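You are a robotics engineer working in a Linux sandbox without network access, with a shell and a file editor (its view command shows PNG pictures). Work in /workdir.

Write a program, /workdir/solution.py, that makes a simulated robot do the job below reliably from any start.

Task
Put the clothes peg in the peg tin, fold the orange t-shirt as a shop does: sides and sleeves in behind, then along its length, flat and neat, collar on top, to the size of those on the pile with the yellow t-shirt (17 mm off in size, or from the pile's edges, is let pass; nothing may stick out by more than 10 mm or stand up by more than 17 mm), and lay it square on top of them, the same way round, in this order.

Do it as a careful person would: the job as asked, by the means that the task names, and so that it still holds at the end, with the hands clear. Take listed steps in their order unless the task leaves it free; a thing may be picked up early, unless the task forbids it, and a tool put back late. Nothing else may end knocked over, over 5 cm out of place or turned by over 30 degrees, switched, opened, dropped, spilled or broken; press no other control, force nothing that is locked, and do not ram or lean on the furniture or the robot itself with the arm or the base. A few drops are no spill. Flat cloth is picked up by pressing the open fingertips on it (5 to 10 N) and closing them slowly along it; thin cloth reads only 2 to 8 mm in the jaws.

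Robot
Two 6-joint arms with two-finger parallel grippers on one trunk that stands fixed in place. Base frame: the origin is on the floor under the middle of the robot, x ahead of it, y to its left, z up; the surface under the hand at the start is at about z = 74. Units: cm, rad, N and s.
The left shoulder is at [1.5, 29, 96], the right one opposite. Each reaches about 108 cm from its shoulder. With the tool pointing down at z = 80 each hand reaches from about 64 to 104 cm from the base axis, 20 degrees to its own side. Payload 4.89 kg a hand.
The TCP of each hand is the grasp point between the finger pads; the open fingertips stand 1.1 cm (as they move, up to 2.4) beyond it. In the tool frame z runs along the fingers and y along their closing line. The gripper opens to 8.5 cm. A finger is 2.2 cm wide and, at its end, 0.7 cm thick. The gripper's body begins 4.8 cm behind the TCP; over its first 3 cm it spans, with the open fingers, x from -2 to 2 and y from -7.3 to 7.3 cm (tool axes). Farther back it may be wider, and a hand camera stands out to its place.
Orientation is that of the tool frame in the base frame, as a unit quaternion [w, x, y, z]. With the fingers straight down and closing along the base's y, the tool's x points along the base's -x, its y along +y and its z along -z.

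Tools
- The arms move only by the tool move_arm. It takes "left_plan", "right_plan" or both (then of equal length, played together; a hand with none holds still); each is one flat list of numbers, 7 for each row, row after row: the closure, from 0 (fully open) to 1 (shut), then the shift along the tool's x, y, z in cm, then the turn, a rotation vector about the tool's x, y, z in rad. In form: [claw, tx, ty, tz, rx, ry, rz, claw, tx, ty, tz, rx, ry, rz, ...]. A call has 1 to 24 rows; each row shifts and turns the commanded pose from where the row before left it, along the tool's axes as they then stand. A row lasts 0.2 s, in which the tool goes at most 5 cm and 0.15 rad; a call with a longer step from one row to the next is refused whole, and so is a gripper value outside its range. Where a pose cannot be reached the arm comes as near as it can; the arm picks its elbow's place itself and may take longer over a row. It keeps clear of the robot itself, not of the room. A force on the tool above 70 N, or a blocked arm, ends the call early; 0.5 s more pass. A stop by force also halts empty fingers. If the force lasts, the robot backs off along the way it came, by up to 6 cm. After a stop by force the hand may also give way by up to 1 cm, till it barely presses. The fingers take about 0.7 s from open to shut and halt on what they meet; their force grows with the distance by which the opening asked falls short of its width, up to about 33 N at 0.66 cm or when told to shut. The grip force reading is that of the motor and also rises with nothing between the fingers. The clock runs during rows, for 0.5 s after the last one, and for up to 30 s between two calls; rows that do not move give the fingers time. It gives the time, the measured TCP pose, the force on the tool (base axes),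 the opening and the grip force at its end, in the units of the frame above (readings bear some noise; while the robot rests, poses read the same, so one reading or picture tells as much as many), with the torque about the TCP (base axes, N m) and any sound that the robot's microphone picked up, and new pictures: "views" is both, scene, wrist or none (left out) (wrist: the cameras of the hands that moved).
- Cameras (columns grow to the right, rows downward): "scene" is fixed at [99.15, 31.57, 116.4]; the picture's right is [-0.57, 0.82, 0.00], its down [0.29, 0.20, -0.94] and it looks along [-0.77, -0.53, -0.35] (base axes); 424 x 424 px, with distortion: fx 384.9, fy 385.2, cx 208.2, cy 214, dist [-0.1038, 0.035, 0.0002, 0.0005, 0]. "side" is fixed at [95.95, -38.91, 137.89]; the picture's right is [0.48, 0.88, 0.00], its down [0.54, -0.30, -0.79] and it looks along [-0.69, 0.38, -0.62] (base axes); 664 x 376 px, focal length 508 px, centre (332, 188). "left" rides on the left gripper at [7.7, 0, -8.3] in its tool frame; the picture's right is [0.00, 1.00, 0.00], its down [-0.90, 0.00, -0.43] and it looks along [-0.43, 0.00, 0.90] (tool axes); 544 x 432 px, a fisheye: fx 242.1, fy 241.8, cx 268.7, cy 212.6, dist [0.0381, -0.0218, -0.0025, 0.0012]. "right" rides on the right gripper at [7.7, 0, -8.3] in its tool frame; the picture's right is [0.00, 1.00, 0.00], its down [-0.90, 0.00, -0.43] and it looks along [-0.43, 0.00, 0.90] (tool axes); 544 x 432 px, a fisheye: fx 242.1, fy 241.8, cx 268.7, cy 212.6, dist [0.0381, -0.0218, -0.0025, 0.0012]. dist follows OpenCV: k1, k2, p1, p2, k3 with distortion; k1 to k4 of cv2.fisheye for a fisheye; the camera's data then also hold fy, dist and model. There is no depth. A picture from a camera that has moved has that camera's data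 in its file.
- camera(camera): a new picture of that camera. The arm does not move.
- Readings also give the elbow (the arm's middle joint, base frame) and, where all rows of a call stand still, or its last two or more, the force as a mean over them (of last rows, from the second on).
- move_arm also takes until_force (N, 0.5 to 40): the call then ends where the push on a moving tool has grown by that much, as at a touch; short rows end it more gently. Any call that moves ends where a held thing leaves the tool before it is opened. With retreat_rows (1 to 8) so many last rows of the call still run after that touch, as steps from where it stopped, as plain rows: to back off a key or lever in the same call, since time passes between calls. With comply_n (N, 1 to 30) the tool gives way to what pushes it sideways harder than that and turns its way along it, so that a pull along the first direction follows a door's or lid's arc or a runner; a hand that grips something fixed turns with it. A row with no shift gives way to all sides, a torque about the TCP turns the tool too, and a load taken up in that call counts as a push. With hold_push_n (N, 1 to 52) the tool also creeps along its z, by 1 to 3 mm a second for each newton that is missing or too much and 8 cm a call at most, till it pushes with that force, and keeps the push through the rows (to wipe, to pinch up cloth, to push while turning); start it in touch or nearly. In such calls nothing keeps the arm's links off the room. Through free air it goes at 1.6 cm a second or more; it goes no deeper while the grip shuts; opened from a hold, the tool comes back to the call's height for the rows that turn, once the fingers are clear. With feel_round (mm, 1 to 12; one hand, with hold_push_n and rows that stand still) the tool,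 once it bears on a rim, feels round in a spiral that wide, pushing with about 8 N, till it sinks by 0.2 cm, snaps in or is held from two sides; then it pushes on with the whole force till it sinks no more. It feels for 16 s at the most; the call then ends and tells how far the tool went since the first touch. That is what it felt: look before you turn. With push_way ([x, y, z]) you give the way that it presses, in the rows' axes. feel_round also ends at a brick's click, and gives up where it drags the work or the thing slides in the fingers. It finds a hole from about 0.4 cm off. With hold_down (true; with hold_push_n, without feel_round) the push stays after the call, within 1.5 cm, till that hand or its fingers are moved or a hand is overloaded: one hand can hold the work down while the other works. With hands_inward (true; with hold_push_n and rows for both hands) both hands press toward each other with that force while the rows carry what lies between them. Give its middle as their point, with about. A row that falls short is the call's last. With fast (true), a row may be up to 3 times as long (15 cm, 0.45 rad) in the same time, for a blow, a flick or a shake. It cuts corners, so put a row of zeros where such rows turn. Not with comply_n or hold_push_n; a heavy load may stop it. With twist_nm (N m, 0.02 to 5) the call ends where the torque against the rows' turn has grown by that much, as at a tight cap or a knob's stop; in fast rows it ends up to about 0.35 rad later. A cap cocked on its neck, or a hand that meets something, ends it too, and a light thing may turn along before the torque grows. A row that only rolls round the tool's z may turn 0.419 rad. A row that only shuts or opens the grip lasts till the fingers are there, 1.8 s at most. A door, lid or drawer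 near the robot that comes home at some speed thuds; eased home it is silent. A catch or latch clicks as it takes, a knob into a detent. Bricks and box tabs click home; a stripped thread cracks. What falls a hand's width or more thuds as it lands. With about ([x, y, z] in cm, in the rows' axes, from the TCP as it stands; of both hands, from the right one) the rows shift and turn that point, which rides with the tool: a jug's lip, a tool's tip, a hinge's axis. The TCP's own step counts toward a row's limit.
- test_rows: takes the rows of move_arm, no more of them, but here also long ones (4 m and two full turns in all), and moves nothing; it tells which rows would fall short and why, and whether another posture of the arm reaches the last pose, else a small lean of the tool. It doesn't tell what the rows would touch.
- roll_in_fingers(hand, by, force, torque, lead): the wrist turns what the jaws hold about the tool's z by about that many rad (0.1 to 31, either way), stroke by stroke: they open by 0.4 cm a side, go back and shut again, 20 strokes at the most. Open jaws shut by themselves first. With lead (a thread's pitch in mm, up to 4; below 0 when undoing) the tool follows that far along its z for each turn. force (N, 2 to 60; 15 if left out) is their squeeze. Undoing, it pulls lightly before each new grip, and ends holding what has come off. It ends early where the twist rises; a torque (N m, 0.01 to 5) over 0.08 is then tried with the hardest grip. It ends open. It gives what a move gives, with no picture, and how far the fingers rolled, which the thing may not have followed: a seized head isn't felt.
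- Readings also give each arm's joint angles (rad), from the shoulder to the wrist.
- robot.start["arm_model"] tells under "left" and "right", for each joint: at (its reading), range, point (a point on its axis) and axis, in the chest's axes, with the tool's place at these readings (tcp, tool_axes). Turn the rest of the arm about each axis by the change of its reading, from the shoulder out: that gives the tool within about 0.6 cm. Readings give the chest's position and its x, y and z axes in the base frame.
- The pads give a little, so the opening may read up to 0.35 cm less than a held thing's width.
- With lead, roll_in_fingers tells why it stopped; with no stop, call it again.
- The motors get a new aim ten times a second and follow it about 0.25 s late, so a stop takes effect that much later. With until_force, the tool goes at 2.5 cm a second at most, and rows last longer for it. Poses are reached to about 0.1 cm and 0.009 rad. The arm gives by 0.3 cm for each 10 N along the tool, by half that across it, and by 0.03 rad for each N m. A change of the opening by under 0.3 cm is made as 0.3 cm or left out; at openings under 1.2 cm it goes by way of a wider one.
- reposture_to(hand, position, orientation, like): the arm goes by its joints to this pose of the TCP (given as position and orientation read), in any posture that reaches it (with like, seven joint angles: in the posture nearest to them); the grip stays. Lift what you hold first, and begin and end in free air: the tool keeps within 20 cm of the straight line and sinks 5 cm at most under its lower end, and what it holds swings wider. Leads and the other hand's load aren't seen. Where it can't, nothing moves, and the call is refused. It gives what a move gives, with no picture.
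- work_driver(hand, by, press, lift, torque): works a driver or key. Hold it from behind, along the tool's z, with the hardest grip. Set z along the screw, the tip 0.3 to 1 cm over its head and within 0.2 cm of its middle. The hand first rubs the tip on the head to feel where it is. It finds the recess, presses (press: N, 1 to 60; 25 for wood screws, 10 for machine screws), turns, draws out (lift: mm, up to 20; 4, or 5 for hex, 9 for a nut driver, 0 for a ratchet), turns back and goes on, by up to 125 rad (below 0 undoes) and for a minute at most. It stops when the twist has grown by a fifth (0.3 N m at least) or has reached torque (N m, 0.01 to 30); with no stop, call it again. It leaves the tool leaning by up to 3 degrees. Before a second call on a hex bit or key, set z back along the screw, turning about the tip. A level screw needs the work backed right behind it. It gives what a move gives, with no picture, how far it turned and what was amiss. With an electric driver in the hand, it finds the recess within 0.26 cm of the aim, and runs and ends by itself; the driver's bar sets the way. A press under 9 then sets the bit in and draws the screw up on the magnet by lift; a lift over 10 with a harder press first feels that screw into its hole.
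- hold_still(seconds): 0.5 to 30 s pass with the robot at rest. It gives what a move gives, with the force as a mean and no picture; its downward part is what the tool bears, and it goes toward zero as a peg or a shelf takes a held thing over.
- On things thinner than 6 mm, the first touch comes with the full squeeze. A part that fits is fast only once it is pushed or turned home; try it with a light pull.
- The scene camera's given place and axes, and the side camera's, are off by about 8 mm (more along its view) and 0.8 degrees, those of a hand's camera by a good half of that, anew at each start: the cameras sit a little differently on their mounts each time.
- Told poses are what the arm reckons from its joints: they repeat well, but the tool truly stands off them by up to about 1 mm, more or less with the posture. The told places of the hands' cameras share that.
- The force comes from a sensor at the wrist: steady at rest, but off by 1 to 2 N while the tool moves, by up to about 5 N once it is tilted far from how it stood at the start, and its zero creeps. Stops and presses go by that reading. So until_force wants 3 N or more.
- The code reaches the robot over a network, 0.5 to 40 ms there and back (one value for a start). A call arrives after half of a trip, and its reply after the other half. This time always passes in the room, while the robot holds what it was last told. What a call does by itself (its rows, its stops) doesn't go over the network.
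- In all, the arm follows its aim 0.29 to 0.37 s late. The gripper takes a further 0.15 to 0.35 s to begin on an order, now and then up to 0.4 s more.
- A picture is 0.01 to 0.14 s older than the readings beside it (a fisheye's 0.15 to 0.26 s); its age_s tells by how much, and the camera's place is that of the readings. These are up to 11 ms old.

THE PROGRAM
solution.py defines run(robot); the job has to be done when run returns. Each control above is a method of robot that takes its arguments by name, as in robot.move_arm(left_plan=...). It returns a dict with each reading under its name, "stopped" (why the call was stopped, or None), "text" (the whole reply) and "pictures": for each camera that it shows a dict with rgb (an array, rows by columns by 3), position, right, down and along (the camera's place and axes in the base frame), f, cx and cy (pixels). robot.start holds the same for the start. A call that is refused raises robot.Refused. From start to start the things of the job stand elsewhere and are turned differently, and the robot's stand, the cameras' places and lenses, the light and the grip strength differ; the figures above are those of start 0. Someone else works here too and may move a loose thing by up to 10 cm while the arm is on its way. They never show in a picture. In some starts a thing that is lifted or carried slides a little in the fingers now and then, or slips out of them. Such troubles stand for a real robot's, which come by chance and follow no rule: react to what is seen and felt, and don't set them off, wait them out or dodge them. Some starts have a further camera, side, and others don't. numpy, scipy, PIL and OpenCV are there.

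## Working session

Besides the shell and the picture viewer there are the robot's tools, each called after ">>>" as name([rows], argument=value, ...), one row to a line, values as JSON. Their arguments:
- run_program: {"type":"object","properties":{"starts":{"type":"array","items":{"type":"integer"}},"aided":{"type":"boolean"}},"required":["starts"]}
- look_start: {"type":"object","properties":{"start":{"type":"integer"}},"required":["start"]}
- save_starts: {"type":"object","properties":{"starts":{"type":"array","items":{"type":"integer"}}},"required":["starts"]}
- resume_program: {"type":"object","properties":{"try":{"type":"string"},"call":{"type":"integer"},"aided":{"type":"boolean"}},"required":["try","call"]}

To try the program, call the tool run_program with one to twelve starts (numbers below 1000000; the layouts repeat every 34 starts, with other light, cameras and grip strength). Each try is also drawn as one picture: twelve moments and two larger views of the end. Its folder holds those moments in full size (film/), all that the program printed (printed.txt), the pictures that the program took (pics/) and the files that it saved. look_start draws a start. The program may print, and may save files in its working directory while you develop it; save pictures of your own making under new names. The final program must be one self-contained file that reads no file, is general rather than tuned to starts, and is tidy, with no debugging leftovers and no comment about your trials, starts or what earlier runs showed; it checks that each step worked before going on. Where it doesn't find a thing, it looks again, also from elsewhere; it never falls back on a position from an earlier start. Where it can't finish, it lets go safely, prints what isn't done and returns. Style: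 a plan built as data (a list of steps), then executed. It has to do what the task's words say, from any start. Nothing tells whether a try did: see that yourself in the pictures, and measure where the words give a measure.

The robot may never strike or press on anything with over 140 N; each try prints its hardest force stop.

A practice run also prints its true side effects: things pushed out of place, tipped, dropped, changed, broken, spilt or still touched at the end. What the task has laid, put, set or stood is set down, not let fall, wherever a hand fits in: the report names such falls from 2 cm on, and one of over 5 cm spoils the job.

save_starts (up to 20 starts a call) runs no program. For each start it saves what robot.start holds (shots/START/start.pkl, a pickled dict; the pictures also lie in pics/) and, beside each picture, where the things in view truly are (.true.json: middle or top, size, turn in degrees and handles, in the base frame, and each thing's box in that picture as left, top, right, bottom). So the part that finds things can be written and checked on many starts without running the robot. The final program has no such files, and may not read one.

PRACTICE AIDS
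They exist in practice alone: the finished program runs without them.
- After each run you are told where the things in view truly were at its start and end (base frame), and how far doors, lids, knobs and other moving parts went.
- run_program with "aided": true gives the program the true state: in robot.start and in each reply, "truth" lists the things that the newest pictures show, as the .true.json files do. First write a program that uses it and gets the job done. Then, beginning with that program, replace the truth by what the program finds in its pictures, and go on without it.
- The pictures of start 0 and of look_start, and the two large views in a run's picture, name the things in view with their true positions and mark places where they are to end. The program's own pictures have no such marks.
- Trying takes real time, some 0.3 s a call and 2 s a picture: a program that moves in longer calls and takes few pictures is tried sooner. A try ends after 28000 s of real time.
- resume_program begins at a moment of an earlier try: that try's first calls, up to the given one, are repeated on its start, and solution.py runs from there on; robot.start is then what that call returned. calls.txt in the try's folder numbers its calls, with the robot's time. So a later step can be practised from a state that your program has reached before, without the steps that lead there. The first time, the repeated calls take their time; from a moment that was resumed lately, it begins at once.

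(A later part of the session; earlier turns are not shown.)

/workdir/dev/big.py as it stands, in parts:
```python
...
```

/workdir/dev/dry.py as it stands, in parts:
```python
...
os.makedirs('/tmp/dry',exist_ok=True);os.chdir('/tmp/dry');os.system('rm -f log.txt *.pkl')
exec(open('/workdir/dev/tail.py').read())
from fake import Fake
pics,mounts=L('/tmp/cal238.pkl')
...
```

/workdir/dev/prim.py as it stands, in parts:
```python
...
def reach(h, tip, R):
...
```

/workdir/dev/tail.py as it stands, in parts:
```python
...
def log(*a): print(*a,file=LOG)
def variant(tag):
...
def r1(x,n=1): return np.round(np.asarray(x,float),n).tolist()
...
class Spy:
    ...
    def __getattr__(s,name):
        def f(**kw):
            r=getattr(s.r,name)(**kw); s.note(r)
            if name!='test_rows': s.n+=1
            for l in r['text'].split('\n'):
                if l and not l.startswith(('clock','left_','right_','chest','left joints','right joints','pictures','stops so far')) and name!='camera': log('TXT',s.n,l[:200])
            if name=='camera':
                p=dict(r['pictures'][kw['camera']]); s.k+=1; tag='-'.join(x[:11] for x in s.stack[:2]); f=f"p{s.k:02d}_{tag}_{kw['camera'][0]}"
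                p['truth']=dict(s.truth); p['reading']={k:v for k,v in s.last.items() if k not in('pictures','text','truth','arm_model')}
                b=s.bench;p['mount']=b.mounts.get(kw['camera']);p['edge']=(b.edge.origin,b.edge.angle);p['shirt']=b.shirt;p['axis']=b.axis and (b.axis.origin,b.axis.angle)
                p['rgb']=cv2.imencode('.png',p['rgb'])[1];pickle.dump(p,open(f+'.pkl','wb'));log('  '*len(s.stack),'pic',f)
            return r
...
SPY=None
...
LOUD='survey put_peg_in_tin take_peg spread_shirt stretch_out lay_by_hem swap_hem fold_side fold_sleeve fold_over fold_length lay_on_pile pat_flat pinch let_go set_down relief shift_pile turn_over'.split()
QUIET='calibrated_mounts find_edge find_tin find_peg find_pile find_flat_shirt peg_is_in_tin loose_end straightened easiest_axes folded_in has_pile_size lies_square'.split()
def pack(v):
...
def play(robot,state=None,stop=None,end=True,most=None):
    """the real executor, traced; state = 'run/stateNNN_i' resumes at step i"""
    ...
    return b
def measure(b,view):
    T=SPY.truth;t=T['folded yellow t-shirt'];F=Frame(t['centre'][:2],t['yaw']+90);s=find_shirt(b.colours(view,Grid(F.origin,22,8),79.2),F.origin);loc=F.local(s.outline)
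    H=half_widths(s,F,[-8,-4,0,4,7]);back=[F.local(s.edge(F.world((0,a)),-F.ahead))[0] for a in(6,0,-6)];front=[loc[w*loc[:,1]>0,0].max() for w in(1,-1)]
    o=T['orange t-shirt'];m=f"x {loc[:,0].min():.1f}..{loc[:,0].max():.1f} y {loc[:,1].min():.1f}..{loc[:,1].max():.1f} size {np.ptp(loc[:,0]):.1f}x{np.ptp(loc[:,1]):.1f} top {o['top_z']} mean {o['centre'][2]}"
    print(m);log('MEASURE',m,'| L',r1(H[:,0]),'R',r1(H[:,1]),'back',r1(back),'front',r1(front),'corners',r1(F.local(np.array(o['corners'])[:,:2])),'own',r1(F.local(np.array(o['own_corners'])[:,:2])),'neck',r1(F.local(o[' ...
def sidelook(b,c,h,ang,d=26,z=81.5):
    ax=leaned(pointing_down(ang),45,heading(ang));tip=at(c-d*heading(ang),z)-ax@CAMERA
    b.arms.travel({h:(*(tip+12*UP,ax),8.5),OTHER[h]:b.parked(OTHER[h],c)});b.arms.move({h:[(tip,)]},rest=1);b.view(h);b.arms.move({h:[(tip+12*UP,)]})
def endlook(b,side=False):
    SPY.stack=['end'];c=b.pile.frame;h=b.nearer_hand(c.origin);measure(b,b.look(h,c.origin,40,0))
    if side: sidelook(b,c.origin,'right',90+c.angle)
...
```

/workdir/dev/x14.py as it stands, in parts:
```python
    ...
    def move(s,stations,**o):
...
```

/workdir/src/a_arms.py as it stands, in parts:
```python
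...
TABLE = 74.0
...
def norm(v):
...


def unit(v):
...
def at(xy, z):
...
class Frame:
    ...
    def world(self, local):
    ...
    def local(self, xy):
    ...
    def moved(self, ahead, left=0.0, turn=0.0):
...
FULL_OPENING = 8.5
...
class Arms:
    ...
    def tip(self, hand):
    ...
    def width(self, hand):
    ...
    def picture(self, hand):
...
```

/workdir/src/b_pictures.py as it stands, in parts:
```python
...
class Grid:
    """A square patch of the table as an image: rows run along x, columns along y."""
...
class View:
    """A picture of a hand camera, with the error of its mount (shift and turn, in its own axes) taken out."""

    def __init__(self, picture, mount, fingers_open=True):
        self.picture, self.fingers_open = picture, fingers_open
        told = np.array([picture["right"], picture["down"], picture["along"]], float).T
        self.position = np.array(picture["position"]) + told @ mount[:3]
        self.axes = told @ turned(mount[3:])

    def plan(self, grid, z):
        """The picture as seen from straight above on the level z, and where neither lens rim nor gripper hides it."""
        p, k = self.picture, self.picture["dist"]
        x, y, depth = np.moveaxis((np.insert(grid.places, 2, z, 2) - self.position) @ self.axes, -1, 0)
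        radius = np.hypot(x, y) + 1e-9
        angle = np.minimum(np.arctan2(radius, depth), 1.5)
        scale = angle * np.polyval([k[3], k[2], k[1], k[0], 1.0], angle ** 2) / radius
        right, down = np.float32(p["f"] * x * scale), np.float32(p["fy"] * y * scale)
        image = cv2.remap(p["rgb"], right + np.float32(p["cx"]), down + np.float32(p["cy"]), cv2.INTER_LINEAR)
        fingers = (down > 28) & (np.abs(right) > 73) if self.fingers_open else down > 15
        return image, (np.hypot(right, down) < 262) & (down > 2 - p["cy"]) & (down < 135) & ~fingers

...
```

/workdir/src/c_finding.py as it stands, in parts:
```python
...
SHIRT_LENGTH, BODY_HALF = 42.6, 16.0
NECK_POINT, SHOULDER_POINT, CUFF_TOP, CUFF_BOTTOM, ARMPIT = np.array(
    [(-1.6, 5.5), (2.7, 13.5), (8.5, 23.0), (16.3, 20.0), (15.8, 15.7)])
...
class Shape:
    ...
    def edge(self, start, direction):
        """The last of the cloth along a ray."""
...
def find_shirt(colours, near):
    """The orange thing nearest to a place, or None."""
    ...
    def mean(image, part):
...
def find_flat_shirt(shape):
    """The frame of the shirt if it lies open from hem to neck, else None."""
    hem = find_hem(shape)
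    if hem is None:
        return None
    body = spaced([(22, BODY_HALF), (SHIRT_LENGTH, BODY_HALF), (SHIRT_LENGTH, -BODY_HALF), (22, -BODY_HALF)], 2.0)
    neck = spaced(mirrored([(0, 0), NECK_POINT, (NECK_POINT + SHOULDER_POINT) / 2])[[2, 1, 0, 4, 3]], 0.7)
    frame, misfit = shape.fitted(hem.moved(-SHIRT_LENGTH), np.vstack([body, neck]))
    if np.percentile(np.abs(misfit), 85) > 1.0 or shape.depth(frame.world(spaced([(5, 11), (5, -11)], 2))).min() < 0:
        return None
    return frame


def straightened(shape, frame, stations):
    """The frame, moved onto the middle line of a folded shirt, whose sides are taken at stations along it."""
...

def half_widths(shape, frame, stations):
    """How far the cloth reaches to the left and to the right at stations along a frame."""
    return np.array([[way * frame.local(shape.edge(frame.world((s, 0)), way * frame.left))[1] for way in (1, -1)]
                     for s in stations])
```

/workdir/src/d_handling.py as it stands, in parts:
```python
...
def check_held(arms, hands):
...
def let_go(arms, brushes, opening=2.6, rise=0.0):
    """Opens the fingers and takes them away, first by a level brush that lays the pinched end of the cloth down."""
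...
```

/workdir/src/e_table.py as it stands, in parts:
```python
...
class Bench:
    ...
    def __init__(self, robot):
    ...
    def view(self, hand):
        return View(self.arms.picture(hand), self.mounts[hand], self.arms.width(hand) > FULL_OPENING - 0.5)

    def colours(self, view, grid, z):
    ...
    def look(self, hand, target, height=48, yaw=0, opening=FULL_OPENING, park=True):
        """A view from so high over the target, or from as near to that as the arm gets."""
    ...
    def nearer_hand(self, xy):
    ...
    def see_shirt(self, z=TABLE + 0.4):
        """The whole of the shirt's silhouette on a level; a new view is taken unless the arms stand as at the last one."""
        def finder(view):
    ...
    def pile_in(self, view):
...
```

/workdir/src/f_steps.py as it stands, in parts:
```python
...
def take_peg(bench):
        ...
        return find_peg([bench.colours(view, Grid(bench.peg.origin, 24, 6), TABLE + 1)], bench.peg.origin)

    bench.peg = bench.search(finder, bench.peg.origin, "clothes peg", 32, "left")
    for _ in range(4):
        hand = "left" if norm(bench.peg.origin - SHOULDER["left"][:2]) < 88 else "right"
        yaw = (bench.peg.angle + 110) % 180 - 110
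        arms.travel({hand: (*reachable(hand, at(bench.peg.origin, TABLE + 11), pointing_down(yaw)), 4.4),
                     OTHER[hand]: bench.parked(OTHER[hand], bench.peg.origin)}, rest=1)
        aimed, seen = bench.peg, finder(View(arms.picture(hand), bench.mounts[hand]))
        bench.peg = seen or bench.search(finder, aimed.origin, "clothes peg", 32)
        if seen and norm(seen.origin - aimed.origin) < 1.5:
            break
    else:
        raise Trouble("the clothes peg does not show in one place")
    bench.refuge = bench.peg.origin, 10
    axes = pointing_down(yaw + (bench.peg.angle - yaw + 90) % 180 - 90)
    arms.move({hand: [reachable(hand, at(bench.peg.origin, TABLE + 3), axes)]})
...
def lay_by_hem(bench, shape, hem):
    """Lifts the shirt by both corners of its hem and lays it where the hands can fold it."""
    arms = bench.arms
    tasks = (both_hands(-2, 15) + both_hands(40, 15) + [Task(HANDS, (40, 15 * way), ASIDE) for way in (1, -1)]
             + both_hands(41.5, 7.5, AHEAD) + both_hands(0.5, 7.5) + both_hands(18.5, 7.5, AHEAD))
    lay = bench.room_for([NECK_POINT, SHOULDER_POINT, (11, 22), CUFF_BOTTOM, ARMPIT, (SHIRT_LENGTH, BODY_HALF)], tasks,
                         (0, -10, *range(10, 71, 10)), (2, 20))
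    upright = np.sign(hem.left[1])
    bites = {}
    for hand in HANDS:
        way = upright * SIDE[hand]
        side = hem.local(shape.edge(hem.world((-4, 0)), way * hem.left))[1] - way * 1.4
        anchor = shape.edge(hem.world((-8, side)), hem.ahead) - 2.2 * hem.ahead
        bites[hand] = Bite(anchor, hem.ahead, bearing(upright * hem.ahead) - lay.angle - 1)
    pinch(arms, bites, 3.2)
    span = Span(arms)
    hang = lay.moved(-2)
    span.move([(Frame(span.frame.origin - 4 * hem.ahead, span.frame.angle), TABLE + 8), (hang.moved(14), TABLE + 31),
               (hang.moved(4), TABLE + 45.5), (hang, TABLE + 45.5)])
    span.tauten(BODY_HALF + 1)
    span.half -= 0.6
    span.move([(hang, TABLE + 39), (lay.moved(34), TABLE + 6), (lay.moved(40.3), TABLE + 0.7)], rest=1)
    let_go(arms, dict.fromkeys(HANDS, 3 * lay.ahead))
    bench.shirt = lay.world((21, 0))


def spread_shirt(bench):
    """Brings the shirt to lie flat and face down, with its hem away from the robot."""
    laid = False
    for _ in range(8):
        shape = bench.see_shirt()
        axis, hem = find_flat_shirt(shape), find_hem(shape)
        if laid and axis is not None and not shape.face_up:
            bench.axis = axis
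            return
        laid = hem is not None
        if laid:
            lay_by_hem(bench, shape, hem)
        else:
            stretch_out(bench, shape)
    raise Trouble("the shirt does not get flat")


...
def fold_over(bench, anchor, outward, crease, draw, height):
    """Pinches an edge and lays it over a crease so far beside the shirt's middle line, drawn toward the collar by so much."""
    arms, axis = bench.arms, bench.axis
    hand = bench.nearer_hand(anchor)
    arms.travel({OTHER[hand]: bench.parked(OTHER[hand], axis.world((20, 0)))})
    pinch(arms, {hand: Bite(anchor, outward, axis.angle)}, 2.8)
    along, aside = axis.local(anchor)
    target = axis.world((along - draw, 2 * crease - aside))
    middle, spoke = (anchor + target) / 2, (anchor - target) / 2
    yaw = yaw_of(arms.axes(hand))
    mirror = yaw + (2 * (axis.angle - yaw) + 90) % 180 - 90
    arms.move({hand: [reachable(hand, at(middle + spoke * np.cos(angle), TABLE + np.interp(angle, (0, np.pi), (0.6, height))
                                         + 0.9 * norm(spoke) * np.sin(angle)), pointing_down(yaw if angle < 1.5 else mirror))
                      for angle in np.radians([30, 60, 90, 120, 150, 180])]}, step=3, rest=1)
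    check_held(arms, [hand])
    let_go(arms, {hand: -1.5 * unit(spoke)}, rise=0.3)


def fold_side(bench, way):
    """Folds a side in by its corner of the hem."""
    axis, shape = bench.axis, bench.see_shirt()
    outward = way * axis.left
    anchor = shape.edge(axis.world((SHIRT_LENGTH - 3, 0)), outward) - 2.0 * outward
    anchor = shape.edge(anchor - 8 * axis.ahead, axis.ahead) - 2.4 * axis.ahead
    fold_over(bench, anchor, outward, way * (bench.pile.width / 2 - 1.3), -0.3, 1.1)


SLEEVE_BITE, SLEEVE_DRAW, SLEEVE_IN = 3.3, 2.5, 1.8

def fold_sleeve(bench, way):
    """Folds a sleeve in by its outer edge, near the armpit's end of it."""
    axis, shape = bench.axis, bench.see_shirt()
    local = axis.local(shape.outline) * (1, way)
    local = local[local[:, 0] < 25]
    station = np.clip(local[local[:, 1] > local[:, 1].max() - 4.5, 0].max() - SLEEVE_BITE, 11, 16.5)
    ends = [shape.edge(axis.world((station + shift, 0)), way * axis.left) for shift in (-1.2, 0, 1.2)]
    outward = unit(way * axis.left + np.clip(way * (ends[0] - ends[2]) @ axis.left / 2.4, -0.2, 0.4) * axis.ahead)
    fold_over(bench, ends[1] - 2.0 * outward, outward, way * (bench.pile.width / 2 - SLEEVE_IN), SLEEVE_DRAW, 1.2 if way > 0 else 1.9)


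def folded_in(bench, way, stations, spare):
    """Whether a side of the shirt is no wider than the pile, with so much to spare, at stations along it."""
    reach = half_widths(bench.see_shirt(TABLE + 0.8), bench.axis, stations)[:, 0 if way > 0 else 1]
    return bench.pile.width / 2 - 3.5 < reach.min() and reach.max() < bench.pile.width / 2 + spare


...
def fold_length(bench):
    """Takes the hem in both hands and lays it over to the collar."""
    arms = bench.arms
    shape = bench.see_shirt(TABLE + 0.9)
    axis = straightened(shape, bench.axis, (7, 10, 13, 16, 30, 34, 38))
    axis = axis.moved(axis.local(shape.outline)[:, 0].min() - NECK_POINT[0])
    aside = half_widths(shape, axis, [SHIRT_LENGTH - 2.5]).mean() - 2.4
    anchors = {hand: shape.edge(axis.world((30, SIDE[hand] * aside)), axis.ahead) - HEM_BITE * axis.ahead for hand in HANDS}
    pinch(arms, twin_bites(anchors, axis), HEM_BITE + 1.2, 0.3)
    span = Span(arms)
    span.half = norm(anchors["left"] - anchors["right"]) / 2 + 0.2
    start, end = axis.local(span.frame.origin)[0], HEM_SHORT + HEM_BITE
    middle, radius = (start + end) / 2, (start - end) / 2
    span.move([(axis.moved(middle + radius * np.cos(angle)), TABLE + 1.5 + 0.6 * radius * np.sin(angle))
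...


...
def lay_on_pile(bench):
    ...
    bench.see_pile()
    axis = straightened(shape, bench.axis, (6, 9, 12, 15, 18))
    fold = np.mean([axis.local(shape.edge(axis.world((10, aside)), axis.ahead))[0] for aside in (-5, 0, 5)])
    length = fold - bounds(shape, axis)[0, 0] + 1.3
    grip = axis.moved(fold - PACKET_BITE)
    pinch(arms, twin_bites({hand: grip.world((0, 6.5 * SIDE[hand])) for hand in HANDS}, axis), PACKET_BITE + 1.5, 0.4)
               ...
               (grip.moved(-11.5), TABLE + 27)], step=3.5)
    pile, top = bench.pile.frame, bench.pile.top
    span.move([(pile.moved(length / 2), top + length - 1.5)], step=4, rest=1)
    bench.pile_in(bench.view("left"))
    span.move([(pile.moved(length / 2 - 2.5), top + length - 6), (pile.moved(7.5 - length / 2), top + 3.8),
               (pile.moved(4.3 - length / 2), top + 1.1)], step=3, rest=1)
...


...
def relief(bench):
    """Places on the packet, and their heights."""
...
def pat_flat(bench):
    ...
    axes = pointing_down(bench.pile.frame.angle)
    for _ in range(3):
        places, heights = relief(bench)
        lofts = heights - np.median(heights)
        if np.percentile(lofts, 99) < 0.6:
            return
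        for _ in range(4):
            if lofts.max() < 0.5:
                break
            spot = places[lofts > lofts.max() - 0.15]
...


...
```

View /workdir/dev/m.jpg

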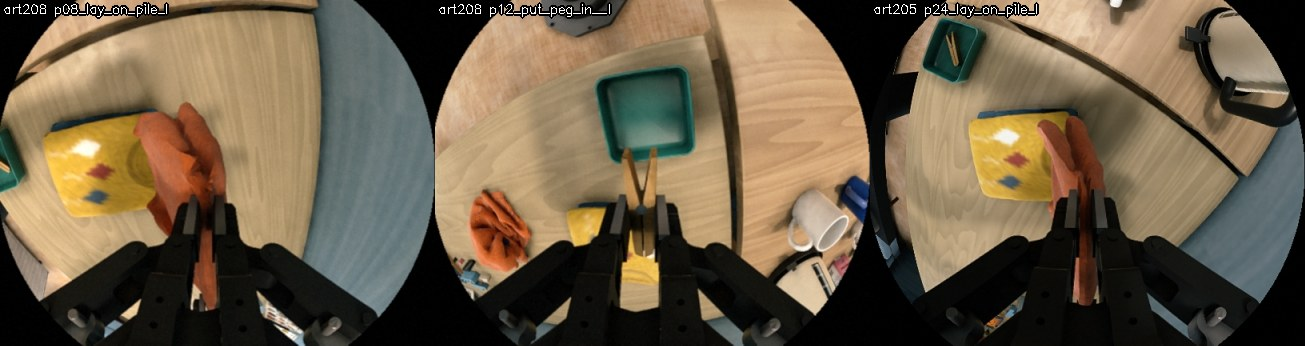

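```bash
cd /workdir; python3 - <<'E'
def sub(p,*pairs):
    s=open(p).read()
    for a,b in zip(pairs[::2],pairs[1::2]):
        assert s.count(a)==1,(a,s.count(a));s=s.replace(a,b)
    open(p,'w').write(s)
open('dev/sub.py','w').write('''def sub(p,*pairs):
    p='/workdir/'+p;s=open(p).read()
    for a,b in zip(pairs[::2],pairs[1::2]):
        assert s.count(a)==1,(a,s.count(a));s=s.replace(a,b)
    open(p,'w').write(s)
def between(p,a,b,new):
    p='/workdir/'+p;s=open(p).read();i=s.index(a);j=s.index(b,i) if b else len(s);open(p,'w').write(s[:i]+new+s[j:])
''')
sub('src/b_pictures.py',"def __init__(self, picture, mount, fingers_open=True):\n        self.picture, self.fingers_open = picture, fingers_open","def __init__(self, picture, mount, opening=FULL_OPENING):\n        self.picture, self.opening = picture, opening",
"        fingers = (down > 28) & (np.abs(right) > 73) if self.fingers_open else down > 15\n",
"        aside = np.abs(right)\n        fingers = (down > 26) & (aside > 8.6 * self.opening if self.opening > 2 else (aside < 65) | (down > 45 + 0.55 * aside))\n")
sub('src/e_table.py',"self.arms.width(hand) > FULL_OPENING - 0.5)","self.arms.width(hand))")
sub('src/c_finding.py',"np.percentile(np.abs(misfit), 85) > 1.0","np.percentile(np.abs(misfit), 85) > 1.6")
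sub('src/f_steps.py',"finder(View(arms.picture(hand), bench.mounts[hand]))","finder(bench.view(hand))",
"[NECK_POINT, SHOULDER_POINT, (11, 22), CUFF_BOTTOM, ARMPIT, (SHIRT_LENGTH, BODY_HALF)], tasks,\n                         (0, -10, *range(10, 71, 10)), (2, 20))",
"[NECK_POINT, SHOULDER_POINT, (11, 22), (18, 24), (20, BODY_HALF), (SHIRT_LENGTH, BODY_HALF)], tasks,\n                         (0, -10, *range(10, 71, 10)), (2, 20))",
'''    check_held(arms, [hand])
    let_go(arms, {hand: -1.5 * unit(spoke)}, rise=0.3)
''','''    check_held(arms, [hand])
    return hand
''',
'''    fold_over(bench, anchor, outward, way * (bench.pile.width / 2 - 1.3), -0.3, 1.1)
''','''    hand = fold_over(bench, anchor, outward, way * (bench.pile.width / 2 - HEM_IN), -0.3, 1.1)
    let_go(bench.arms, {hand: -1.5 * outward}, rise=0.3)
''',
"SLEEVE_BITE, SLEEVE_DRAW, SLEEVE_IN = 3.3, 2.5, 1.8","HEM_IN, SLEEVE_BITE, SLEEVE_DRAW, SLEEVE_IN, STRIP_IN = 2.3, 3.3, 2.5, 1.8, 1.0",
'''    """Folds a sleeve in by its outer edge, near the armpit's end of it."""
    axis, shape = bench.axis, bench.see_shirt()''','''    """Folds a sleeve in by its outer edge, near the armpit's end of it, and draws it on till the shoulder is narrow enough."""
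    arms, axis, shape = bench.arms, bench.axis, bench.see_shirt()''',
'''    fold_over(bench, ends[1] - 2.0 * outward, outward, way * (bench.pile.width / 2 - SLEEVE_IN), SLEEVE_DRAW, 1.2 if way > 0 else 1.9)
''','''    half = bench.pile.width / 2
    hand = fold_over(bench, ends[1] - 2.0 * outward, outward, way * (half - SLEEVE_IN), SLEEVE_DRAW, 1.2 if way > 0 else 1.9)
    for _ in range(2):
        middle = axis.world((8, 4 * way))
        shoulder = find_shirt(bench.colours(bench.view(hand), Grid(middle, 16, 6), TABLE + 0.7), middle)
        excess = shoulder and half_widths(shoulder, axis, range(2, 12), [way]).max() - (half - STRIP_IN)
        if not excess or excess < 0.3:
            break
        arms.move({hand: [(arms.tip(hand) + at(-min(excess, 1.5) * (1.8 * way * axis.left + 0.5 * axis.ahead), 0),)]}, step=2, rest=1)
    let_go(arms, {hand: -1.5 * way * axis.left}, rise=0.3)
''',
"half_widths(bench.see_shirt(TABLE + 0.8), bench.axis, stations)[:, 0 if way > 0 else 1]","half_widths(bench.see_shirt(TABLE + 0.8), bench.axis, stations, [way])",
"bench.pile.width / 2 - 3.5 < reach.min()","bench.pile.width / 2 - 4.5 < reach.min()",
"    aside = half_widths(shape, axis, [SHIRT_LENGTH - 2.5]).mean() - 2.4\n","    aside = max(half_widths(shape, axis, [SHIRT_LENGTH - 2.5]).mean() - 2.2, 4.6)\n",
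'''    axis = straightened(shape, bench.axis, (6, 9, 12, 15, 18))
    fold =''','''    axis = straightened(shape, bench.axis, (6, 9, 12, 15, 18))
    if abs(bench.axis.local(axis.world((12, 0)))[1]) < 1.5:
        axis = bench.axis
    fold =''',
'''    pile, top = bench.pile.frame, bench.pile.top
    span.move([(pile.moved(length / 2), top + length - 1.5)], step=4, rest=1)
    bench.pile_in(bench.view("left"))
''','''    for _ in range(3):
        pile, top = bench.pile.frame, bench.pile.top
        span.move([(pile.moved(length / 2), top + length - 1.5)], step=4, rest=1)
        seen = bench.pile_in(bench.view("left"))
        if seen is None or norm(seen.frame.origin - pile.origin) < 2:
            break
        bench.pile = seen
''',
"    for _ in range(3):\n        places, heights = relief(bench)","    for enough in (0.6, 1.1):\n        places, heights = relief(bench)",
"if np.percentile(lofts, 99) < 0.6:","if np.percentile(lofts, 99) < enough:")
sub('src/c_finding.py','''def half_widths(shape, frame, stations):
    """How far the cloth reaches to the left and to the right at stations along a frame."""
    return np.array([[way * frame.local(shape.edge(frame.world((s, 0)), way * frame.left))[1] for way in (1, -1)]''','''def half_widths(shape, frame, stations, ways=(1, -1)):
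    """How far the cloth reaches to the left (1) and to the right (-1) at stations along a frame."""
    return np.array([[way * frame.local(shape.edge(frame.world((s, 0)), way * frame.left))[1] for way in ways]''')
s=open('dev/tail.py').read()
a=s.index('def measure');b=s.index('def sidelook')
s=s[:a]+'''def measure(b,view):
    F=b.pile.frame;s=find_shirt(b.colours(view,Grid(F.origin,22,8),79.4),F.origin);loc=F.local(s.outline)
    H=half_widths(s,F,[-8,-4,0,4,7]);back=[F.local(s.edge(F.world((0,a)),-F.ahead))[0] for a in(6,0,-6)];front=[loc[w*loc[:,1]>0,0].max() for w in(1,-1)]
    m=f"x {loc[:,0].min():.1f}..{loc[:,0].max():.1f} y {loc[:,1].min():.1f}..{loc[:,1].max():.1f} size {np.ptp(loc[:,0]):.1f}x{np.ptp(loc[:,1]):.1f}"
    print(m);log('MEASURE',m,'| L',r1(H[:,0]),'R',r1(H[:,1]),'back',r1(back),'front',r1(front))
'''+s[b:]
s=s.replace("def endlook(b,side=False):\n    SPY.stack=['end'];c=b.pile.frame;h=b.nearer_hand(c.origin);measure(b,b.look(h,c.origin,40,0))",
"def endlook(b,side=False):\n    SPY.stack=['end'];c=b.pile.frame;h=b.nearer_hand(c.origin);measure(b,b.last_look[1] if b.last_look[0] is b.arms.reading else b.look(h,c.origin,40,0));q=np.percentile(relief(b)[1],[50,95,99.5]);print('relief',r1(q));log('RELIEF',r1(q))")
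s=s.replace("p['shirt']=b.shirt;","p['shirt']=b.shirt;p['pile']=b.pile and pack(b.pile);")
s=s.replace("easiest_axes folded_in","easiest_axes half_widths folded_in")
open('dev/tail.py','w').write(s)
E
sed -i 's/on=o and o\[.centre.\]\[2\]>78/on=p.get("pile") and norm(p["shirt"]-p["pile"][1][1])<8/; s/if on: t=T\[.folded yellow t-shirt.\];F=Frame(t\[.centre.\]\[:2\],t\[.yaw.\]+90)/if on: F=Frame(*p["pile"][1][1:])/' dev/big.py
cat > dev/x0.py <<'E'
VAR=[dict(HEM_IN=2.2),dict(HEM_IN=3.0)]
@guarded
def run(robot):
    k=variant('x0a_');V=VAR[k%len(VAR)];globals().update(V);print(V)
    global set_down
    set_down=lambda b:0
    play(robot,most=1)
E
sed -i 's/for _ in range(8):\n        shape = bench.see_shirt/X/' src/f_steps.py; python3 - <<'E'
exec(open('/workdir/dev/sub.py').read())
sub('src/f_steps.py',"    for _ in range(8):\n        shape = bench.see_shirt()","    for _ in range(MOST_LAYS):\n        shape = bench.see_shirt()","def spread_shirt(bench):","MOST_LAYS = 4\n\n\ndef spread_shirt(bench):")
E
python3 dev/dry.py 2>&1 | grep -v '^ ' | tr '\n' ';'; sh dev/mk.sh dev/x0.py
```

```text
survey ok None 18.2 15.6;put_peg_in_tin Traceback (most recent call last):;Trouble: the peg is not in the jaws;;stretch_out ok None 70.5 0.9;lay_by_hem ok None 99.1 1.9;spread_shirt ok None 132.0 3.0;fold_side ok None 147.5 0.2;fold_side ok None 163.8 0.2;fold_sleeve ok None 183.7 0.2;fold_sleeve ok None 203.8 0.2;folded_in ok True 206.5 0.0;fold_length ok None 222.4 0.5;has_pile_size ok True 227.2 0.0;lay_on_pile ok None 249.6 1.6;lies_square ok False 255.2 0.0;pat_flat ceback (most recent call last):;IndexError: boolean index did not match indexed array along axis 0; size of axis is 273 but size of corresponding boolean axis is 401;;set_down ok None 268.4 0.0;set_down ok None 279.8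 0.0;
```

>>> run_program(starts=[241,246,257,264,268,271])

```text
start 241: the program ran to its end; ended at 308 s after 160 calls; force stops 0; side effects: none; picture: runs/039_start241/film.png
truly, at the start (base frame, cm): clothes peg middle [37.1, -3.5, 74.8], turned -150.0 degrees; peg tin top [38.3, 18.6, 74.4], turned -89.0 degrees; orange t-shirt middle [53.2, -20.3, 77.2], its own corners (two of the hem, then the upper outer ends) [[45.7, -17.7, 74.1], [52.8, -19.7, 74.1], [54.0, -31.3, 74.1], [51.1, -11.1, 74.1]], the middle of its top edge [60.1, -25.6, 74.5], 20% lying open; peg tin middle [38.3, 18.6, 76.0], turned -89.0 degrees; folded yellow t-shirt middle [67.0, 0.2, 77.1], turned -76.0 degrees; folded blue t-shirt middle [68.0, 1.5, 75.0], turned -78.0 degrees; miniature fireplace middle [79.2, -54.0, 81.5], turned -84.0 degrees; miniature television middle [63.5, -56.0, 76.7], turned -86.0 degrees; mug middle [60.0, 43.0, 80.7], turned -70.0 degrees; miniature window shade middle [71.3, -54.0, 75.4], turned -88.0 degrees; kettle switch middle [74.3, 42.3, 79.8], turned to 0.0 degrees (shut 0.0, open 14.0); miniature canvas middle [63.5, -65.5, 75.3], turned -90.0 degrees; kettle lid middle [84.0, 47.5, 97.5], turned to -0.0 degrees (shut 0.0, open 82.0); miniature window wall middle [87.4, -61.5, 82.1], turned -90.0 degrees
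truly, at the end (base frame, cm): clothes peg middle [38.3, 18.4, 75.2], turned 135.0 degrees; peg tin top [38.3, 18.6, 74.4], turned -89.0 degrees; orange t-shirt middle [66.6, 1.9, 80.0], its own corners (two of the hem, then the upper outer ends) [[71.8, 3.2, 78.7], [74.1, -0.1, 79.9], [67.3, 10.8, 78.0], [74.2, -0.3, 81.2]], the middle of its top edge [77.7, 6.9, 77.4], 24% lying open; folded yellow t-shirt middle [67.0, 0.2, 77.1], turned -76.0 degrees; folded blue t-shirt middle [68.0, 1.5, 75.0], turned -78.0 degrees; miniature television middle [63.5, -56.0, 76.7], turned -86.0 degrees; miniature fireplace middle [79.2, -54.0, 81.5], turned -84.0 degrees; miniature window shade middle [71.3, -54.0, 75.4], turned -88.0 degrees; peg tin middle [38.3, 18.6, 76.0], turned -89.0 degrees; kettle switch middle [74.3, 42.3, 79.8], turned to 0.0 degrees (shut 0.0, open 14.0); mug middle [60.0, 43.0, 80.7], turned -70.0 degrees; miniature canvas middle [63.5, -65.5, 75.3], turned -90.0 degrees; kettle middle [84.0, 44.7, 87.4], turned -90.0 degrees; kettle lid middle [84.0, 47.5, 97.5], turned to -0.0 degrees (shut 0.0, open 82.0)
truly, parts that move: kettle switch turns from 0 (shut) to 14 (open) degrees: 0 at the start, 0 to 0 on the way, 0 at the end; kettle lid turns from 0 (shut) to 82 (open) degrees: -0 at the start, -0 to -0 on the way, -0 at the end
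{'HEM_IN': 2.2}
Could not lay the shirt square on the pile: the result is not as it should be.
Not done: spread the shirt face down; fold the left side in; fold the right side in; fold the left sleeve in; fold the right sleeve in; fold the shirt along its length; lay the shirt square on the pile; pat the shirt flat.
x -10.7..13.3 y -6.9..10.4 size 24.1x17.3
relief [82.0, 82.6, 83.7]

start 246: the program ran to its end; ended at 217 s after 107 calls; force stops 0; side effects: child tee is still touched; picture: runs/039_start246/film.png
truly, at the start (base frame, cm): clothes peg middle [60.2, 3.3, 74.8], turned -14.0 degrees; peg tin top [61.7, 29.8, 74.4], turned -83.0 degrees; orange t-shirt middle [80.0, -10.3, 77.2], its own corners (two of the hem, then the upper outer ends) [[72.0, -10.1, 74.1], [79.3, -9.9, 74.1], [84.1, -20.5, 74.1], [75.1, -2.2, 74.1]], the middle of its top edge [88.2, -13.2, 74.5], 21% lying open; peg tin middle [61.7, 29.8, 76.0], turned -83.0 degrees; folded yellow t-shirt middle [85.2, 18.2, 77.1], turned -82.0 degrees; folded blue t-shirt middle [86.3, 19.2, 75.0], turned -85.0 degrees
truly, at the end (base frame, cm): clothes peg middle [61.6, 29.8, 75.2], turned -39.0 degrees; peg tin top [61.7, 29.8, 74.4], turned -83.0 degrees; orange t-shirt middle [77.7, -22.4, 74.9], its own corners (two of the hem, then the upper outer ends) [[95.1, -10.3, 74.9], [90.7, -6.7, 75.6], [76.3, -35.9, 75.4], [75.3, -28.4, 75.0]], the middle of its top edge [60.9, -33.7, 74.2], 50% lying open; miniature television middle [88.5, -46.0, 76.7], turned -86.0 degrees; miniature window shade middle [96.3, -44.0, 75.4], turned -88.0 degrees; miniature canvas middle [88.5, -55.5, 75.3], turned -90.0 degrees; peg tin middle [61.7, 29.8, 76.0], turned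 -83.0 degrees; miniature fireplace middle [104.2, -44.0, 81.5], turned -84.0 degrees; miniature cabinet middle [96.5, -58.0, 76.8], turned -86.0 degrees; folded yellow t-shirt middle [85.2, 18.2, 77.1], turned -82.0 degrees; folded blue t-shirt middle [86.3, 19.2, 75.0], turned -85.0 degrees; miniature bookshelf middle [103.8, -59.0, 75.4], turned -90.0 degrees; miniature window wall middle [112.4, -51.5, 82.1], turned -90.0 degrees
truly, parts that move: kettle switch turns from 0 (shut) to 14 (open) degrees: 0 at the start, 0 to 0 on the way, 0 at the end
{'HEM_IN': 3.0}
Could not fold the left sleeve in: the shirt does not lie where it should.
Not done: spread the shirt face down; fold the left side in; fold the right side in; fold the left sleeve in; fold the right sleeve in; fold the shirt along its length; lay the shirt square on the pile; pat the shirt flat.

start 257: the program ran to its end; ended at 397 s after 205 calls; force stops 0; side effects: none; picture: runs/039_start257/film.png
truly, at the start (base frame, cm): clothes peg middle [51.2, -9.4, 74.8], turned 22.0 degrees; peg tin top [54.3, 15.3, 74.4], turned -86.0 degrees; orange t-shirt middle [71.0, -25.6, 77.2], its own corners (two of the hem, then the upper outer ends) [[63.1, -25.6, 74.1], [70.4, -25.2, 74.1], [75.5, -35.7, 74.1], [66.0, -17.6, 74.1]], the middle of its top edge [79.3, -28.3, 74.5], 21% lying open; peg tin middle [54.3, 15.3, 76.0], turned -86.0 degrees; mug middle [75.0, 38.0, 80.7], turned -70.0 degrees; miniature television middle [78.5, -61.0, 76.7], turned -86.0 degrees
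truly, at the end (base frame, cm): clothes peg middle [54.4, 15.1, 75.2], turned -40.0 degrees; peg tin top [54.3, 15.3, 74.4], turned -86.0 degrees; orange t-shirt middle [81.2, -2.7, 79.7], its own corners (two of the hem, then the upper outer ends) [[88.3, -3.0, 79.5], [86.6, -8.5, 78.8], [85.7, 4.6, 79.7], [84.7, -10.6, 80.7]], the middle of its top edge [92.3, -6.5, 78.3], 24% lying open; folded yellow t-shirt middle [81.3, -2.8, 77.1], turned -101.0 degrees; folded blue t-shirt middle [82.3, -3.0, 75.0], turned -104.0 degrees; mug middle [75.0, 38.0, 80.7], turned -70.0 degrees; mug middle [75.0, 54.0, 80.7], turned -120.0 degrees; peg tin middle [54.3, 15.3, 76.0], turned -86.0 degrees; kettle lid middle [99.1, 42.5, 97.5], turned to -0.0 degrees (shut 0.0, open 82.0); kettle switch middle [89.3, 37.3, 79.8], turned to 0.0 degrees (shut 0.0, open 14.0); kettle middle [99.0, 39.7, 87.4], turned -90.0 degrees
truly, parts that move: kettle switch turns from 0 (shut) to 14 (open) degrees: 0 at the start, 0 to 0 on the way, 0 at the end; kettle lid turns from 0 (shut) to 82 (open) degrees: -0 at the start, -0 to -0 on the way, -0 at the end
{'HEM_IN': 2.2}
Done.
x -10.2..12.0 y -8.4..8.9 size 22.3x17.2
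relief [80.9, 81.4, 82.6]

start 264: the program ran to its end; ended at 300 s after 156 calls; force stops 0; side effects: none; picture: runs/039_start264/film.png
truly, at the start (base frame, cm): clothes peg middle [69.4, 25.1, 74.8], turned -34.0 degrees; peg tin top [56.5, 33.7, 74.4], turned -88.0 degrees; orange t-shirt middle [69.5, 0.5, 77.2], its own corners (two of the hem, then the upper outer ends) [[61.5, 0.7, 74.1], [68.8, 0.9, 74.1], [73.6, -9.7, 74.1], [64.6, 8.6, 74.1]], the middle of its top edge [77.6, -2.4, 74.5], 21% lying open; peg tin middle [56.5, 33.7, 76.0], turned -88.0 degrees; mug middle [80.0, 58.0, 80.7], turned -70.0 degrees; kettle switch middle [94.3, 57.3, 79.8], turned to 0.0 degrees (shut 0.0, open 14.0); mug middle [80.0, 74.0, 80.7], turned -120.0 degrees
truly, at the end (base frame, cm): clothes peg middle [56.8, 33.4, 75.2], turned -43.0 degrees; peg tin top [56.5, 33.7, 74.4], turned -88.0 degrees; orange t-shirt middle [87.3, 16.8, 80.0], its own corners (two of the hem, then the upper outer ends) [[95.6, 18.5, 78.8], [94.9, 14.3, 78.4], [87.2, 23.0, 79.9], [91.6, 10.3, 81.6]], the middle of its top edge [99.1, 14.9, 78.3], 23% lying open; folded yellow t-shirt middle [88.3, 15.9, 77.1], turned -94.0 degrees; folded blue t-shirt middle [89.4, 15.8, 75.0], turned -97.0 degrees; kettle switch middle [94.3, 57.3, 79.8], turned to 0.0 degrees (shut 0.0, open 14.0); peg tin middle [56.5, 33.7, 76.0], turned -88.0 degrees; mug middle [80.0, 58.0, 80.7], turned -70.0 degrees; miniature television middle [83.5, -41.0, 76.7], turned -86.0 degrees; kettle lid middle [104.1, 62.5, 97.5], turned to -0.0 degrees (shut 0.0, open 82.0); kettle middle [104.0, 59.7, 87.4], turned -90.0 degrees
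truly, parts that move: kettle switch turns from 0 (shut) to 14 (open) degrees: 0 at the start, 0 to 0 on the way, 0 at the end; kettle lid turns from 0 (shut) to 82 (open) degrees: -0 at the start, -0 to -0 on the way, -0 at the end
{'HEM_IN': 2.2}
Could not lay the shirt square on the pile: the result is not as it should be.
Not done: spread the shirt face down; fold the left side in; fold the right side in; fold the left sleeve in; fold the right sleeve in; fold the shirt along its length; lay the shirt square on the pile; pat the shirt flat.
x -11.1..11.4 y -7.6..8.9 size 22.5x16.5
relief [81.5, 82.4, 84.0]

start 268: the program ran to its end; ended at 107 s after 49 calls; force stops 0; side effects: child tee is still touched; picture: runs/039_start268/film.png
truly, at the start (base frame, cm): clothes peg middle [34.6, 19.0, 74.8], turned -33.0 degrees; peg tin top [37.8, 30.5, 74.4], turned -92.0 degrees; orange t-shirt middle [44.6, -3.8, 77.2], its own corners (two of the hem, then the upper outer ends) [[36.8, -5.0, 74.1], [43.9, -3.5, 74.1], [50.5, -13.2, 74.1], [38.4, 3.3, 74.1]], the middle of its top edge [53.2, -5.3, 74.5], 21% lying open; kettle lid middle [84.1, 57.5, 97.5], turned to -0.0 degrees (shut 0.0, open 82.0); kettle switch middle [74.3, 52.3, 79.8], turned to 0.0 degrees (shut 0.0, open 14.0); mug middle [60.0, 53.0, 80.7], turned -70.0 degrees; kettle middle [84.0, 54.7, 87.4], turned -90.0 degrees; folded yellow t-shirt middle [62.4, 12.7, 77.1], turned -94.0 degrees; folded blue t-shirt middle [63.4, 12.6, 75.0], turned -97.0 degrees; kettle base middle [84.0, 57.8, 77.1], turned -90.0 degrees; mug middle [60.0, 69.0, 80.7], turned -120.0 degrees
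truly, at the end (base frame, cm): clothes peg middle [37.6, 30.6, 75.2], turned -45.0 degrees; peg tin top [37.8, 30.5, 74.4], turned -92.0 degrees; orange t-shirt middle [26.6, -39.4, 102.8], its own corners (two of the hem, then the upper outer ends) [[25.4, -24.4, 82.8], [24.5, -54.2, 84.0], [25.9, -60.2, 112.3], [28.1, -17.7, 112.4]], the middle of its top edge [24.4, -38.4, 103.1], 16% lying open
truly, parts that move: kettle lid turns from 0 (shut) to 82 (open) degrees: -0 at the start, -0 to -0 on the way, -0 at the end; kettle switch turns from 0 (shut) to 14 (open) degrees: 0 at the start, 0 to 0 on the way, 0 at the end
{'HEM_IN': 3.0}
Could not spread the shirt face down: a move ended early: out of reach.
Not done: spread the shirt face down; fold the left side in; fold the right side in; fold the left sleeve in; fold the right sleeve in; fold the shirt along its length; lay the shirt square on the pile; pat the shirt flat.

start 271: the program ran to its end; ended at 376 s after 200 calls; force stops 0; side effects: none; picture: runs/039_start271/film.png
truly, at the start (base frame, cm): clothes peg middle [36.3, 1.2, 74.8], turned -45.0 degrees; peg tin top [36.3, 20.7, 74.4], turned -96.0 degrees; orange t-shirt middle [44.0, -12.8, 77.2], its own corners (two of the hem, then the upper outer ends) [[36.9, -16.3, 74.1], [43.2, -12.7, 74.1], [52.4, -19.9, 74.1], [35.9, -7.9, 74.1]], the middle of its top edge [52.6, -11.6, 74.5], 20% lying open; miniature fireplace middle [79.2, -49.0, 81.5], turned -84.0 degrees; miniature window shade middle [71.3, -49.0, 75.4], turned -88.0 degrees; miniature television middle [63.5, -51.0, 76.7], turned -86.0 degrees; miniature window wall middle [87.4, -56.5, 82.1], turned -90.0 degrees; folded yellow t-shirt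 middle [57.9, 13.6, 77.1], turned -90.0 degrees; miniature plain wall middle [92.6, -56.5, 82.1], turned -90.0 degrees; miniature canvas middle [63.5, -60.5, 75.3], turned -90.0 degrees; miniature cabinet middle [71.5, -63.0, 76.8], turned -86.0 degrees; folded blue t-shirt middle [58.9, 13.9, 75.0], turned -92.0 degrees; miniature bookshelf middle [78.8, -64.0, 75.4], turned -90.0 degrees; slotted wall block middle [90.0, -56.5, 75.3], turned -90.0 degrees; mug middle [60.0, 48.0, 80.7], turned -70.0 degrees; kettle lid middle [84.0, 52.5, 97.5], turned to -0.0 degrees (shut 0.0, open 82.0)
truly, at the end (base frame, cm): clothes peg middle [36.4, 20.6, 75.2], turned -50.0 degrees; peg tin top [36.3, 20.7, 74.4], turned -96.0 degrees; orange t-shirt middle [58.3, 13.9, 79.5], its own corners (two of the hem, then the upper outer ends) [[66.5, 14.8, 78.3], [66.2, 11.9, 78.4], [62.6, 18.6, 79.9], [62.5, 11.7, 80.2]], the middle of its top edge [70.1, 12.7, 76.9], 29% lying open; folded yellow t-shirt middle [57.9, 13.6, 77.1], turned -90.0 degrees; folded blue t-shirt middle [58.9, 13.9, 75.0], turned -92.0 degrees; peg tin middle [36.3, 20.7, 76.0], turned -96.0 degrees; mug middle [60.0, 48.0, 80.7], turned -70.0 degrees; kettle switch middle [74.3, 47.3, 79.8], turned to 0.0 degrees (shut 0.0, open 14.0); kettle lid middle [84.0, 52.5, 97.5], turned to -0.0 degrees (shut 0.0, open 82.0); kettle middle [84.0, 49.7, 87.4], turned -90.0 degrees; miniature television middle [63.5, -51.0, 76.7], turned -86.0 degrees
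truly, parts that move: kettle lid turns from 0 (shut) to 82 (open) degrees: -0 at the start, -0 to -0 on the way, -0 at the end; kettle switch turns from 0 (shut) to 14 (open) degrees: 0 at the start, 0 to 0 on the way, 0 at the end
{'HEM_IN': 3.0}
Done.
x -10.4..12.4 y -9.9..9.8 size 22.8x19.8
relief [80.6, 81.4, 83.1]
```

```bash
cd /workdir; for r in 241 257 264 271 246; do ls runs/039_start$r/p*.pkl | xargs -n1 basename | tail -n +16 | sed 's/.pkl//' | tr '\n' ' '; echo; grep 'half_widths -> \[\[' runs/039_start$r/log.txt | sed 's/.*-> //; s/[][]//g' | awk -F, 'NF==10' ; grep 'room_for\|MEASURE' runs/039_start$r/log.txt | tail -2; done; tail -12 runs/039_start268/log.txt | cut -c1-300; grep TXT runs/039_start2*/log.txt | grep -v 'force on the tool' | cut -c1-260
```

```text
p16_spread_shir_r p17_spread_shir_r p18__r p19__r p20_fold_sleeve_r p21_fold_sleeve_r p22__r p23_fold_sleeve_r p24_fold_sleeve_r p25__r p26__r p27_lay_on_pile_r p28_lay_on_pile_l p29__l p30_end-relief_l p31_end-relief_l 
5.8, 8.6, 9.9, 9.7, 9.5, 9.3, 9.0, 8.7, 8.4, 8.2
5.0, 7.4, 7.2, 7.0, 6.8, 6.6, 6.4, 6.2, 6.0, 6.0
10.0, 10.4, 10.2, 10.2, 10.3, 10.6, 10.7, 10.5, 10.5, 10.1
9.7, 10.0, 10.0, 9.7, 9.9, 10.1, 10.3, 10.3, 9.9, 9.2
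6.2, 6.1, 7.7, 6.5, 9.4, 6.6, 9.9, 6.6, 10.0, 5.5
     room_for -> F([37.6, -33.9],10.0)
MEASURE x -10.7..13.3 y -6.9..10.4 size 24.1x17.3 | L [6.2, 7.7, 9.4, 9.9, 10.0] R [6.1, 6.5, 6.6, 6.6, 5.5] back [-8.2, -9.9, -8.4] front [12.3, 13.3]
p16_spread_shir_r p17_spread_shir_r p18__r p19__r p20_fold_sleeve_r p21_fold_sleeve_r p22__r p23_fold_sleeve_r p24_fold_sleeve_r p25__r p26__r p27_lay_on_pile_r p28_lay_on_pile_l p29__r p30_pat_flat-relief_r p31_pat_flat-relief_r p32_pat_flat-relief_r p33_pat_flat-relief_r p34__r p35_end-relief_r p36_end-relief_r 
8.7, 10.1, 9.9, 9.7, 9.5, 9.3, 9.2, 9.0, 8.9, 8.8
8.7, 8.7, 8.6, 8.5, 8.5, 8.5, 8.3, 8.3, 8.2, 8.1
9.6, 9.0, 8.8, 8.8, 9.2, 9.3, 9.5, 9.7, 9.7, 9.9
8.6, 7.9, 7.5, 7.4, 7.7, 8.1, 8.5, 8.8, 9.0, 9.0
7.8, 6.6, 8.2, 7.1, 8.3, 7.6, 7.5, 7.9, 6.8, 8.1
     room_for -> F([47.1, -44.0],20.0)
MEASURE x -10.2..12.0 y -8.4..8.9 size 22.3x17.2 | L [7.8, 8.2, 8.3, 7.5, 6.8] R [6.6, 7.1, 7.6, 7.9, 8.1] back [-10.1, -10.2, -9.6] front [12.0, 11.1]
p16_spread_shir_r p17_spread_shir_r p18__r p19__r p20_fold_sleeve_r p21_fold_sleeve_r p22__r p23_fold_sleeve_r p24_fold_sleeve_r p25__r p26__r p27_lay_on_pile_l p28_lay_on_pile_l p29__l p30_end-relief_l p31_end-relief_l 
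7.7, 9.4, 9.9, 9.8, 9.3, 8.8, 8.7, 8.8, 8.8, 8.8
7.0, 8.1, 8.1, 7.6, 6.9, 6.9, 6.9, 6.9, 6.9, 6.8
9.1, 9.0, 9.0, 9.3, 9.5, 9.6, 9.6, 9.6, 9.6, 9.6
7.8, 7.6, 7.6, 7.4, 7.6, 7.9, 8.1, 8.1, 8.1, 8.2
7.6, 6.5, 8.3, 6.6, 8.6, 6.9, 8.9, 7.3, 8.8, 6.4
     room_for -> F([50.8, -20.0],10.0)
MEASURE x -11.1..11.4 y -7.6..8.9 size 22.5x16.5 | L [7.6, 8.3, 8.6, 8.9, 8.8] R [6.5, 6.6, 6.9, 7.3, 6.4] back [-11.1, -10.3, -10.0] front [11.2, 11.4]
p16_spread_shir_r p17_spread_shir_r p18__r p19__r p20_fold_sleeve_r p21__r p22_fold_sleeve_r p23_fold_sleeve_r p24__r p25__r p26_lay_on_pile_l p27_lay_on_pile_l p28__l p29_pat_flat-relief_l p30_pat_flat-relief_l p31_pat_flat-relief_l p32_pat_flat-relief_l p33__l p34_end-relief_l p35_end-relief_l 
7.5, 8.0, 8.1, 8.2, 8.3, 8.3, 8.1, 8.1, 8.1, 8.1
7.4, 9.0, 9.2, 9.3, 9.3, 9.3, 9.3, 9.3, 9.5, 9.5
7.9, 8.3, 8.2, 8.3, 8.5, 8.6, 8.8, 9.0, 9.1, 9.2
8.3, 7.3, 9.5, 8.4, 9.4, 8.8, 9.7, 9.5, 9.8, 9.9
     room_for -> F([43.6, -27.3],19.0)
MEASURE x -10.4..12.4 y -9.9..9.8 size 22.8x19.8 | L [8.3, 9.5, 9.4, 9.7, 9.8] R [7.3, 8.4, 8.8, 9.5, 9.9] back [-9.6, -10.4, -10.1] front [12.4, 11.8]
p16_spread_shir_r p17_spread_shir_r p18__r p19__r p20_fold_sleeve_r 
     room_for -> F([48.8, -18.6],0.0)
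     room_for -> F([59.8, -33.6],40.0)
         l:z104.0 w8.48 r:z74.3 w0.65
     pic p15_spread_shir-stretch_out_l
    [44] 95.4s pinch {l:B([46.4, -7.9],out9)} 4.20
       easiest_axes -> {l:yaw-81,lean0}
         l:z74.4 w0.65 r:z77.5 w0.65
     room_for -> F([23.0, -39.9],-1.0)
TXT 49 left hand out of reach, approached as far as the arm can: row 13 (row 13: the arm would meet the other arm; short by 1.0 cm and 0.035 rad)
TXT 49 right hand out of reach, approached as far as the arm can: row 13 (row 13: the arm would meet the other arm; short by 0.7 cm and 0.017 rad)
     TROUBLE in stretch_out a move ended early: out of reach
   TROUBLE in spread_shirt a move ended early: out of reach
[49] 106.7s <lambda>
1798430988.2706213
runs/039_start268/log.txt:TXT 49 left hand out of reach, approached as far as the arm can: row 13 (row 13: the arm would meet the other arm; short by 1.0 cm and 0.035 rad)
runs/039_start268/log.txt:TXT 49 right hand out of reach, approached as far as the arm can: row 13 (row 13: the arm would meet the other arm; short by 0.7 cm and 0.017 rad)
```

```bash
cd /workdir; python3 dev/big.py 7 039_start241:17,19,20,22,25,26,29 039_start257:17,19,20,22,25,26,34 039_start264:17,19,20,22,25,26,29 039_start271:17,19,20,21,24,25,33 && echo ok
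```

```text
ok
```

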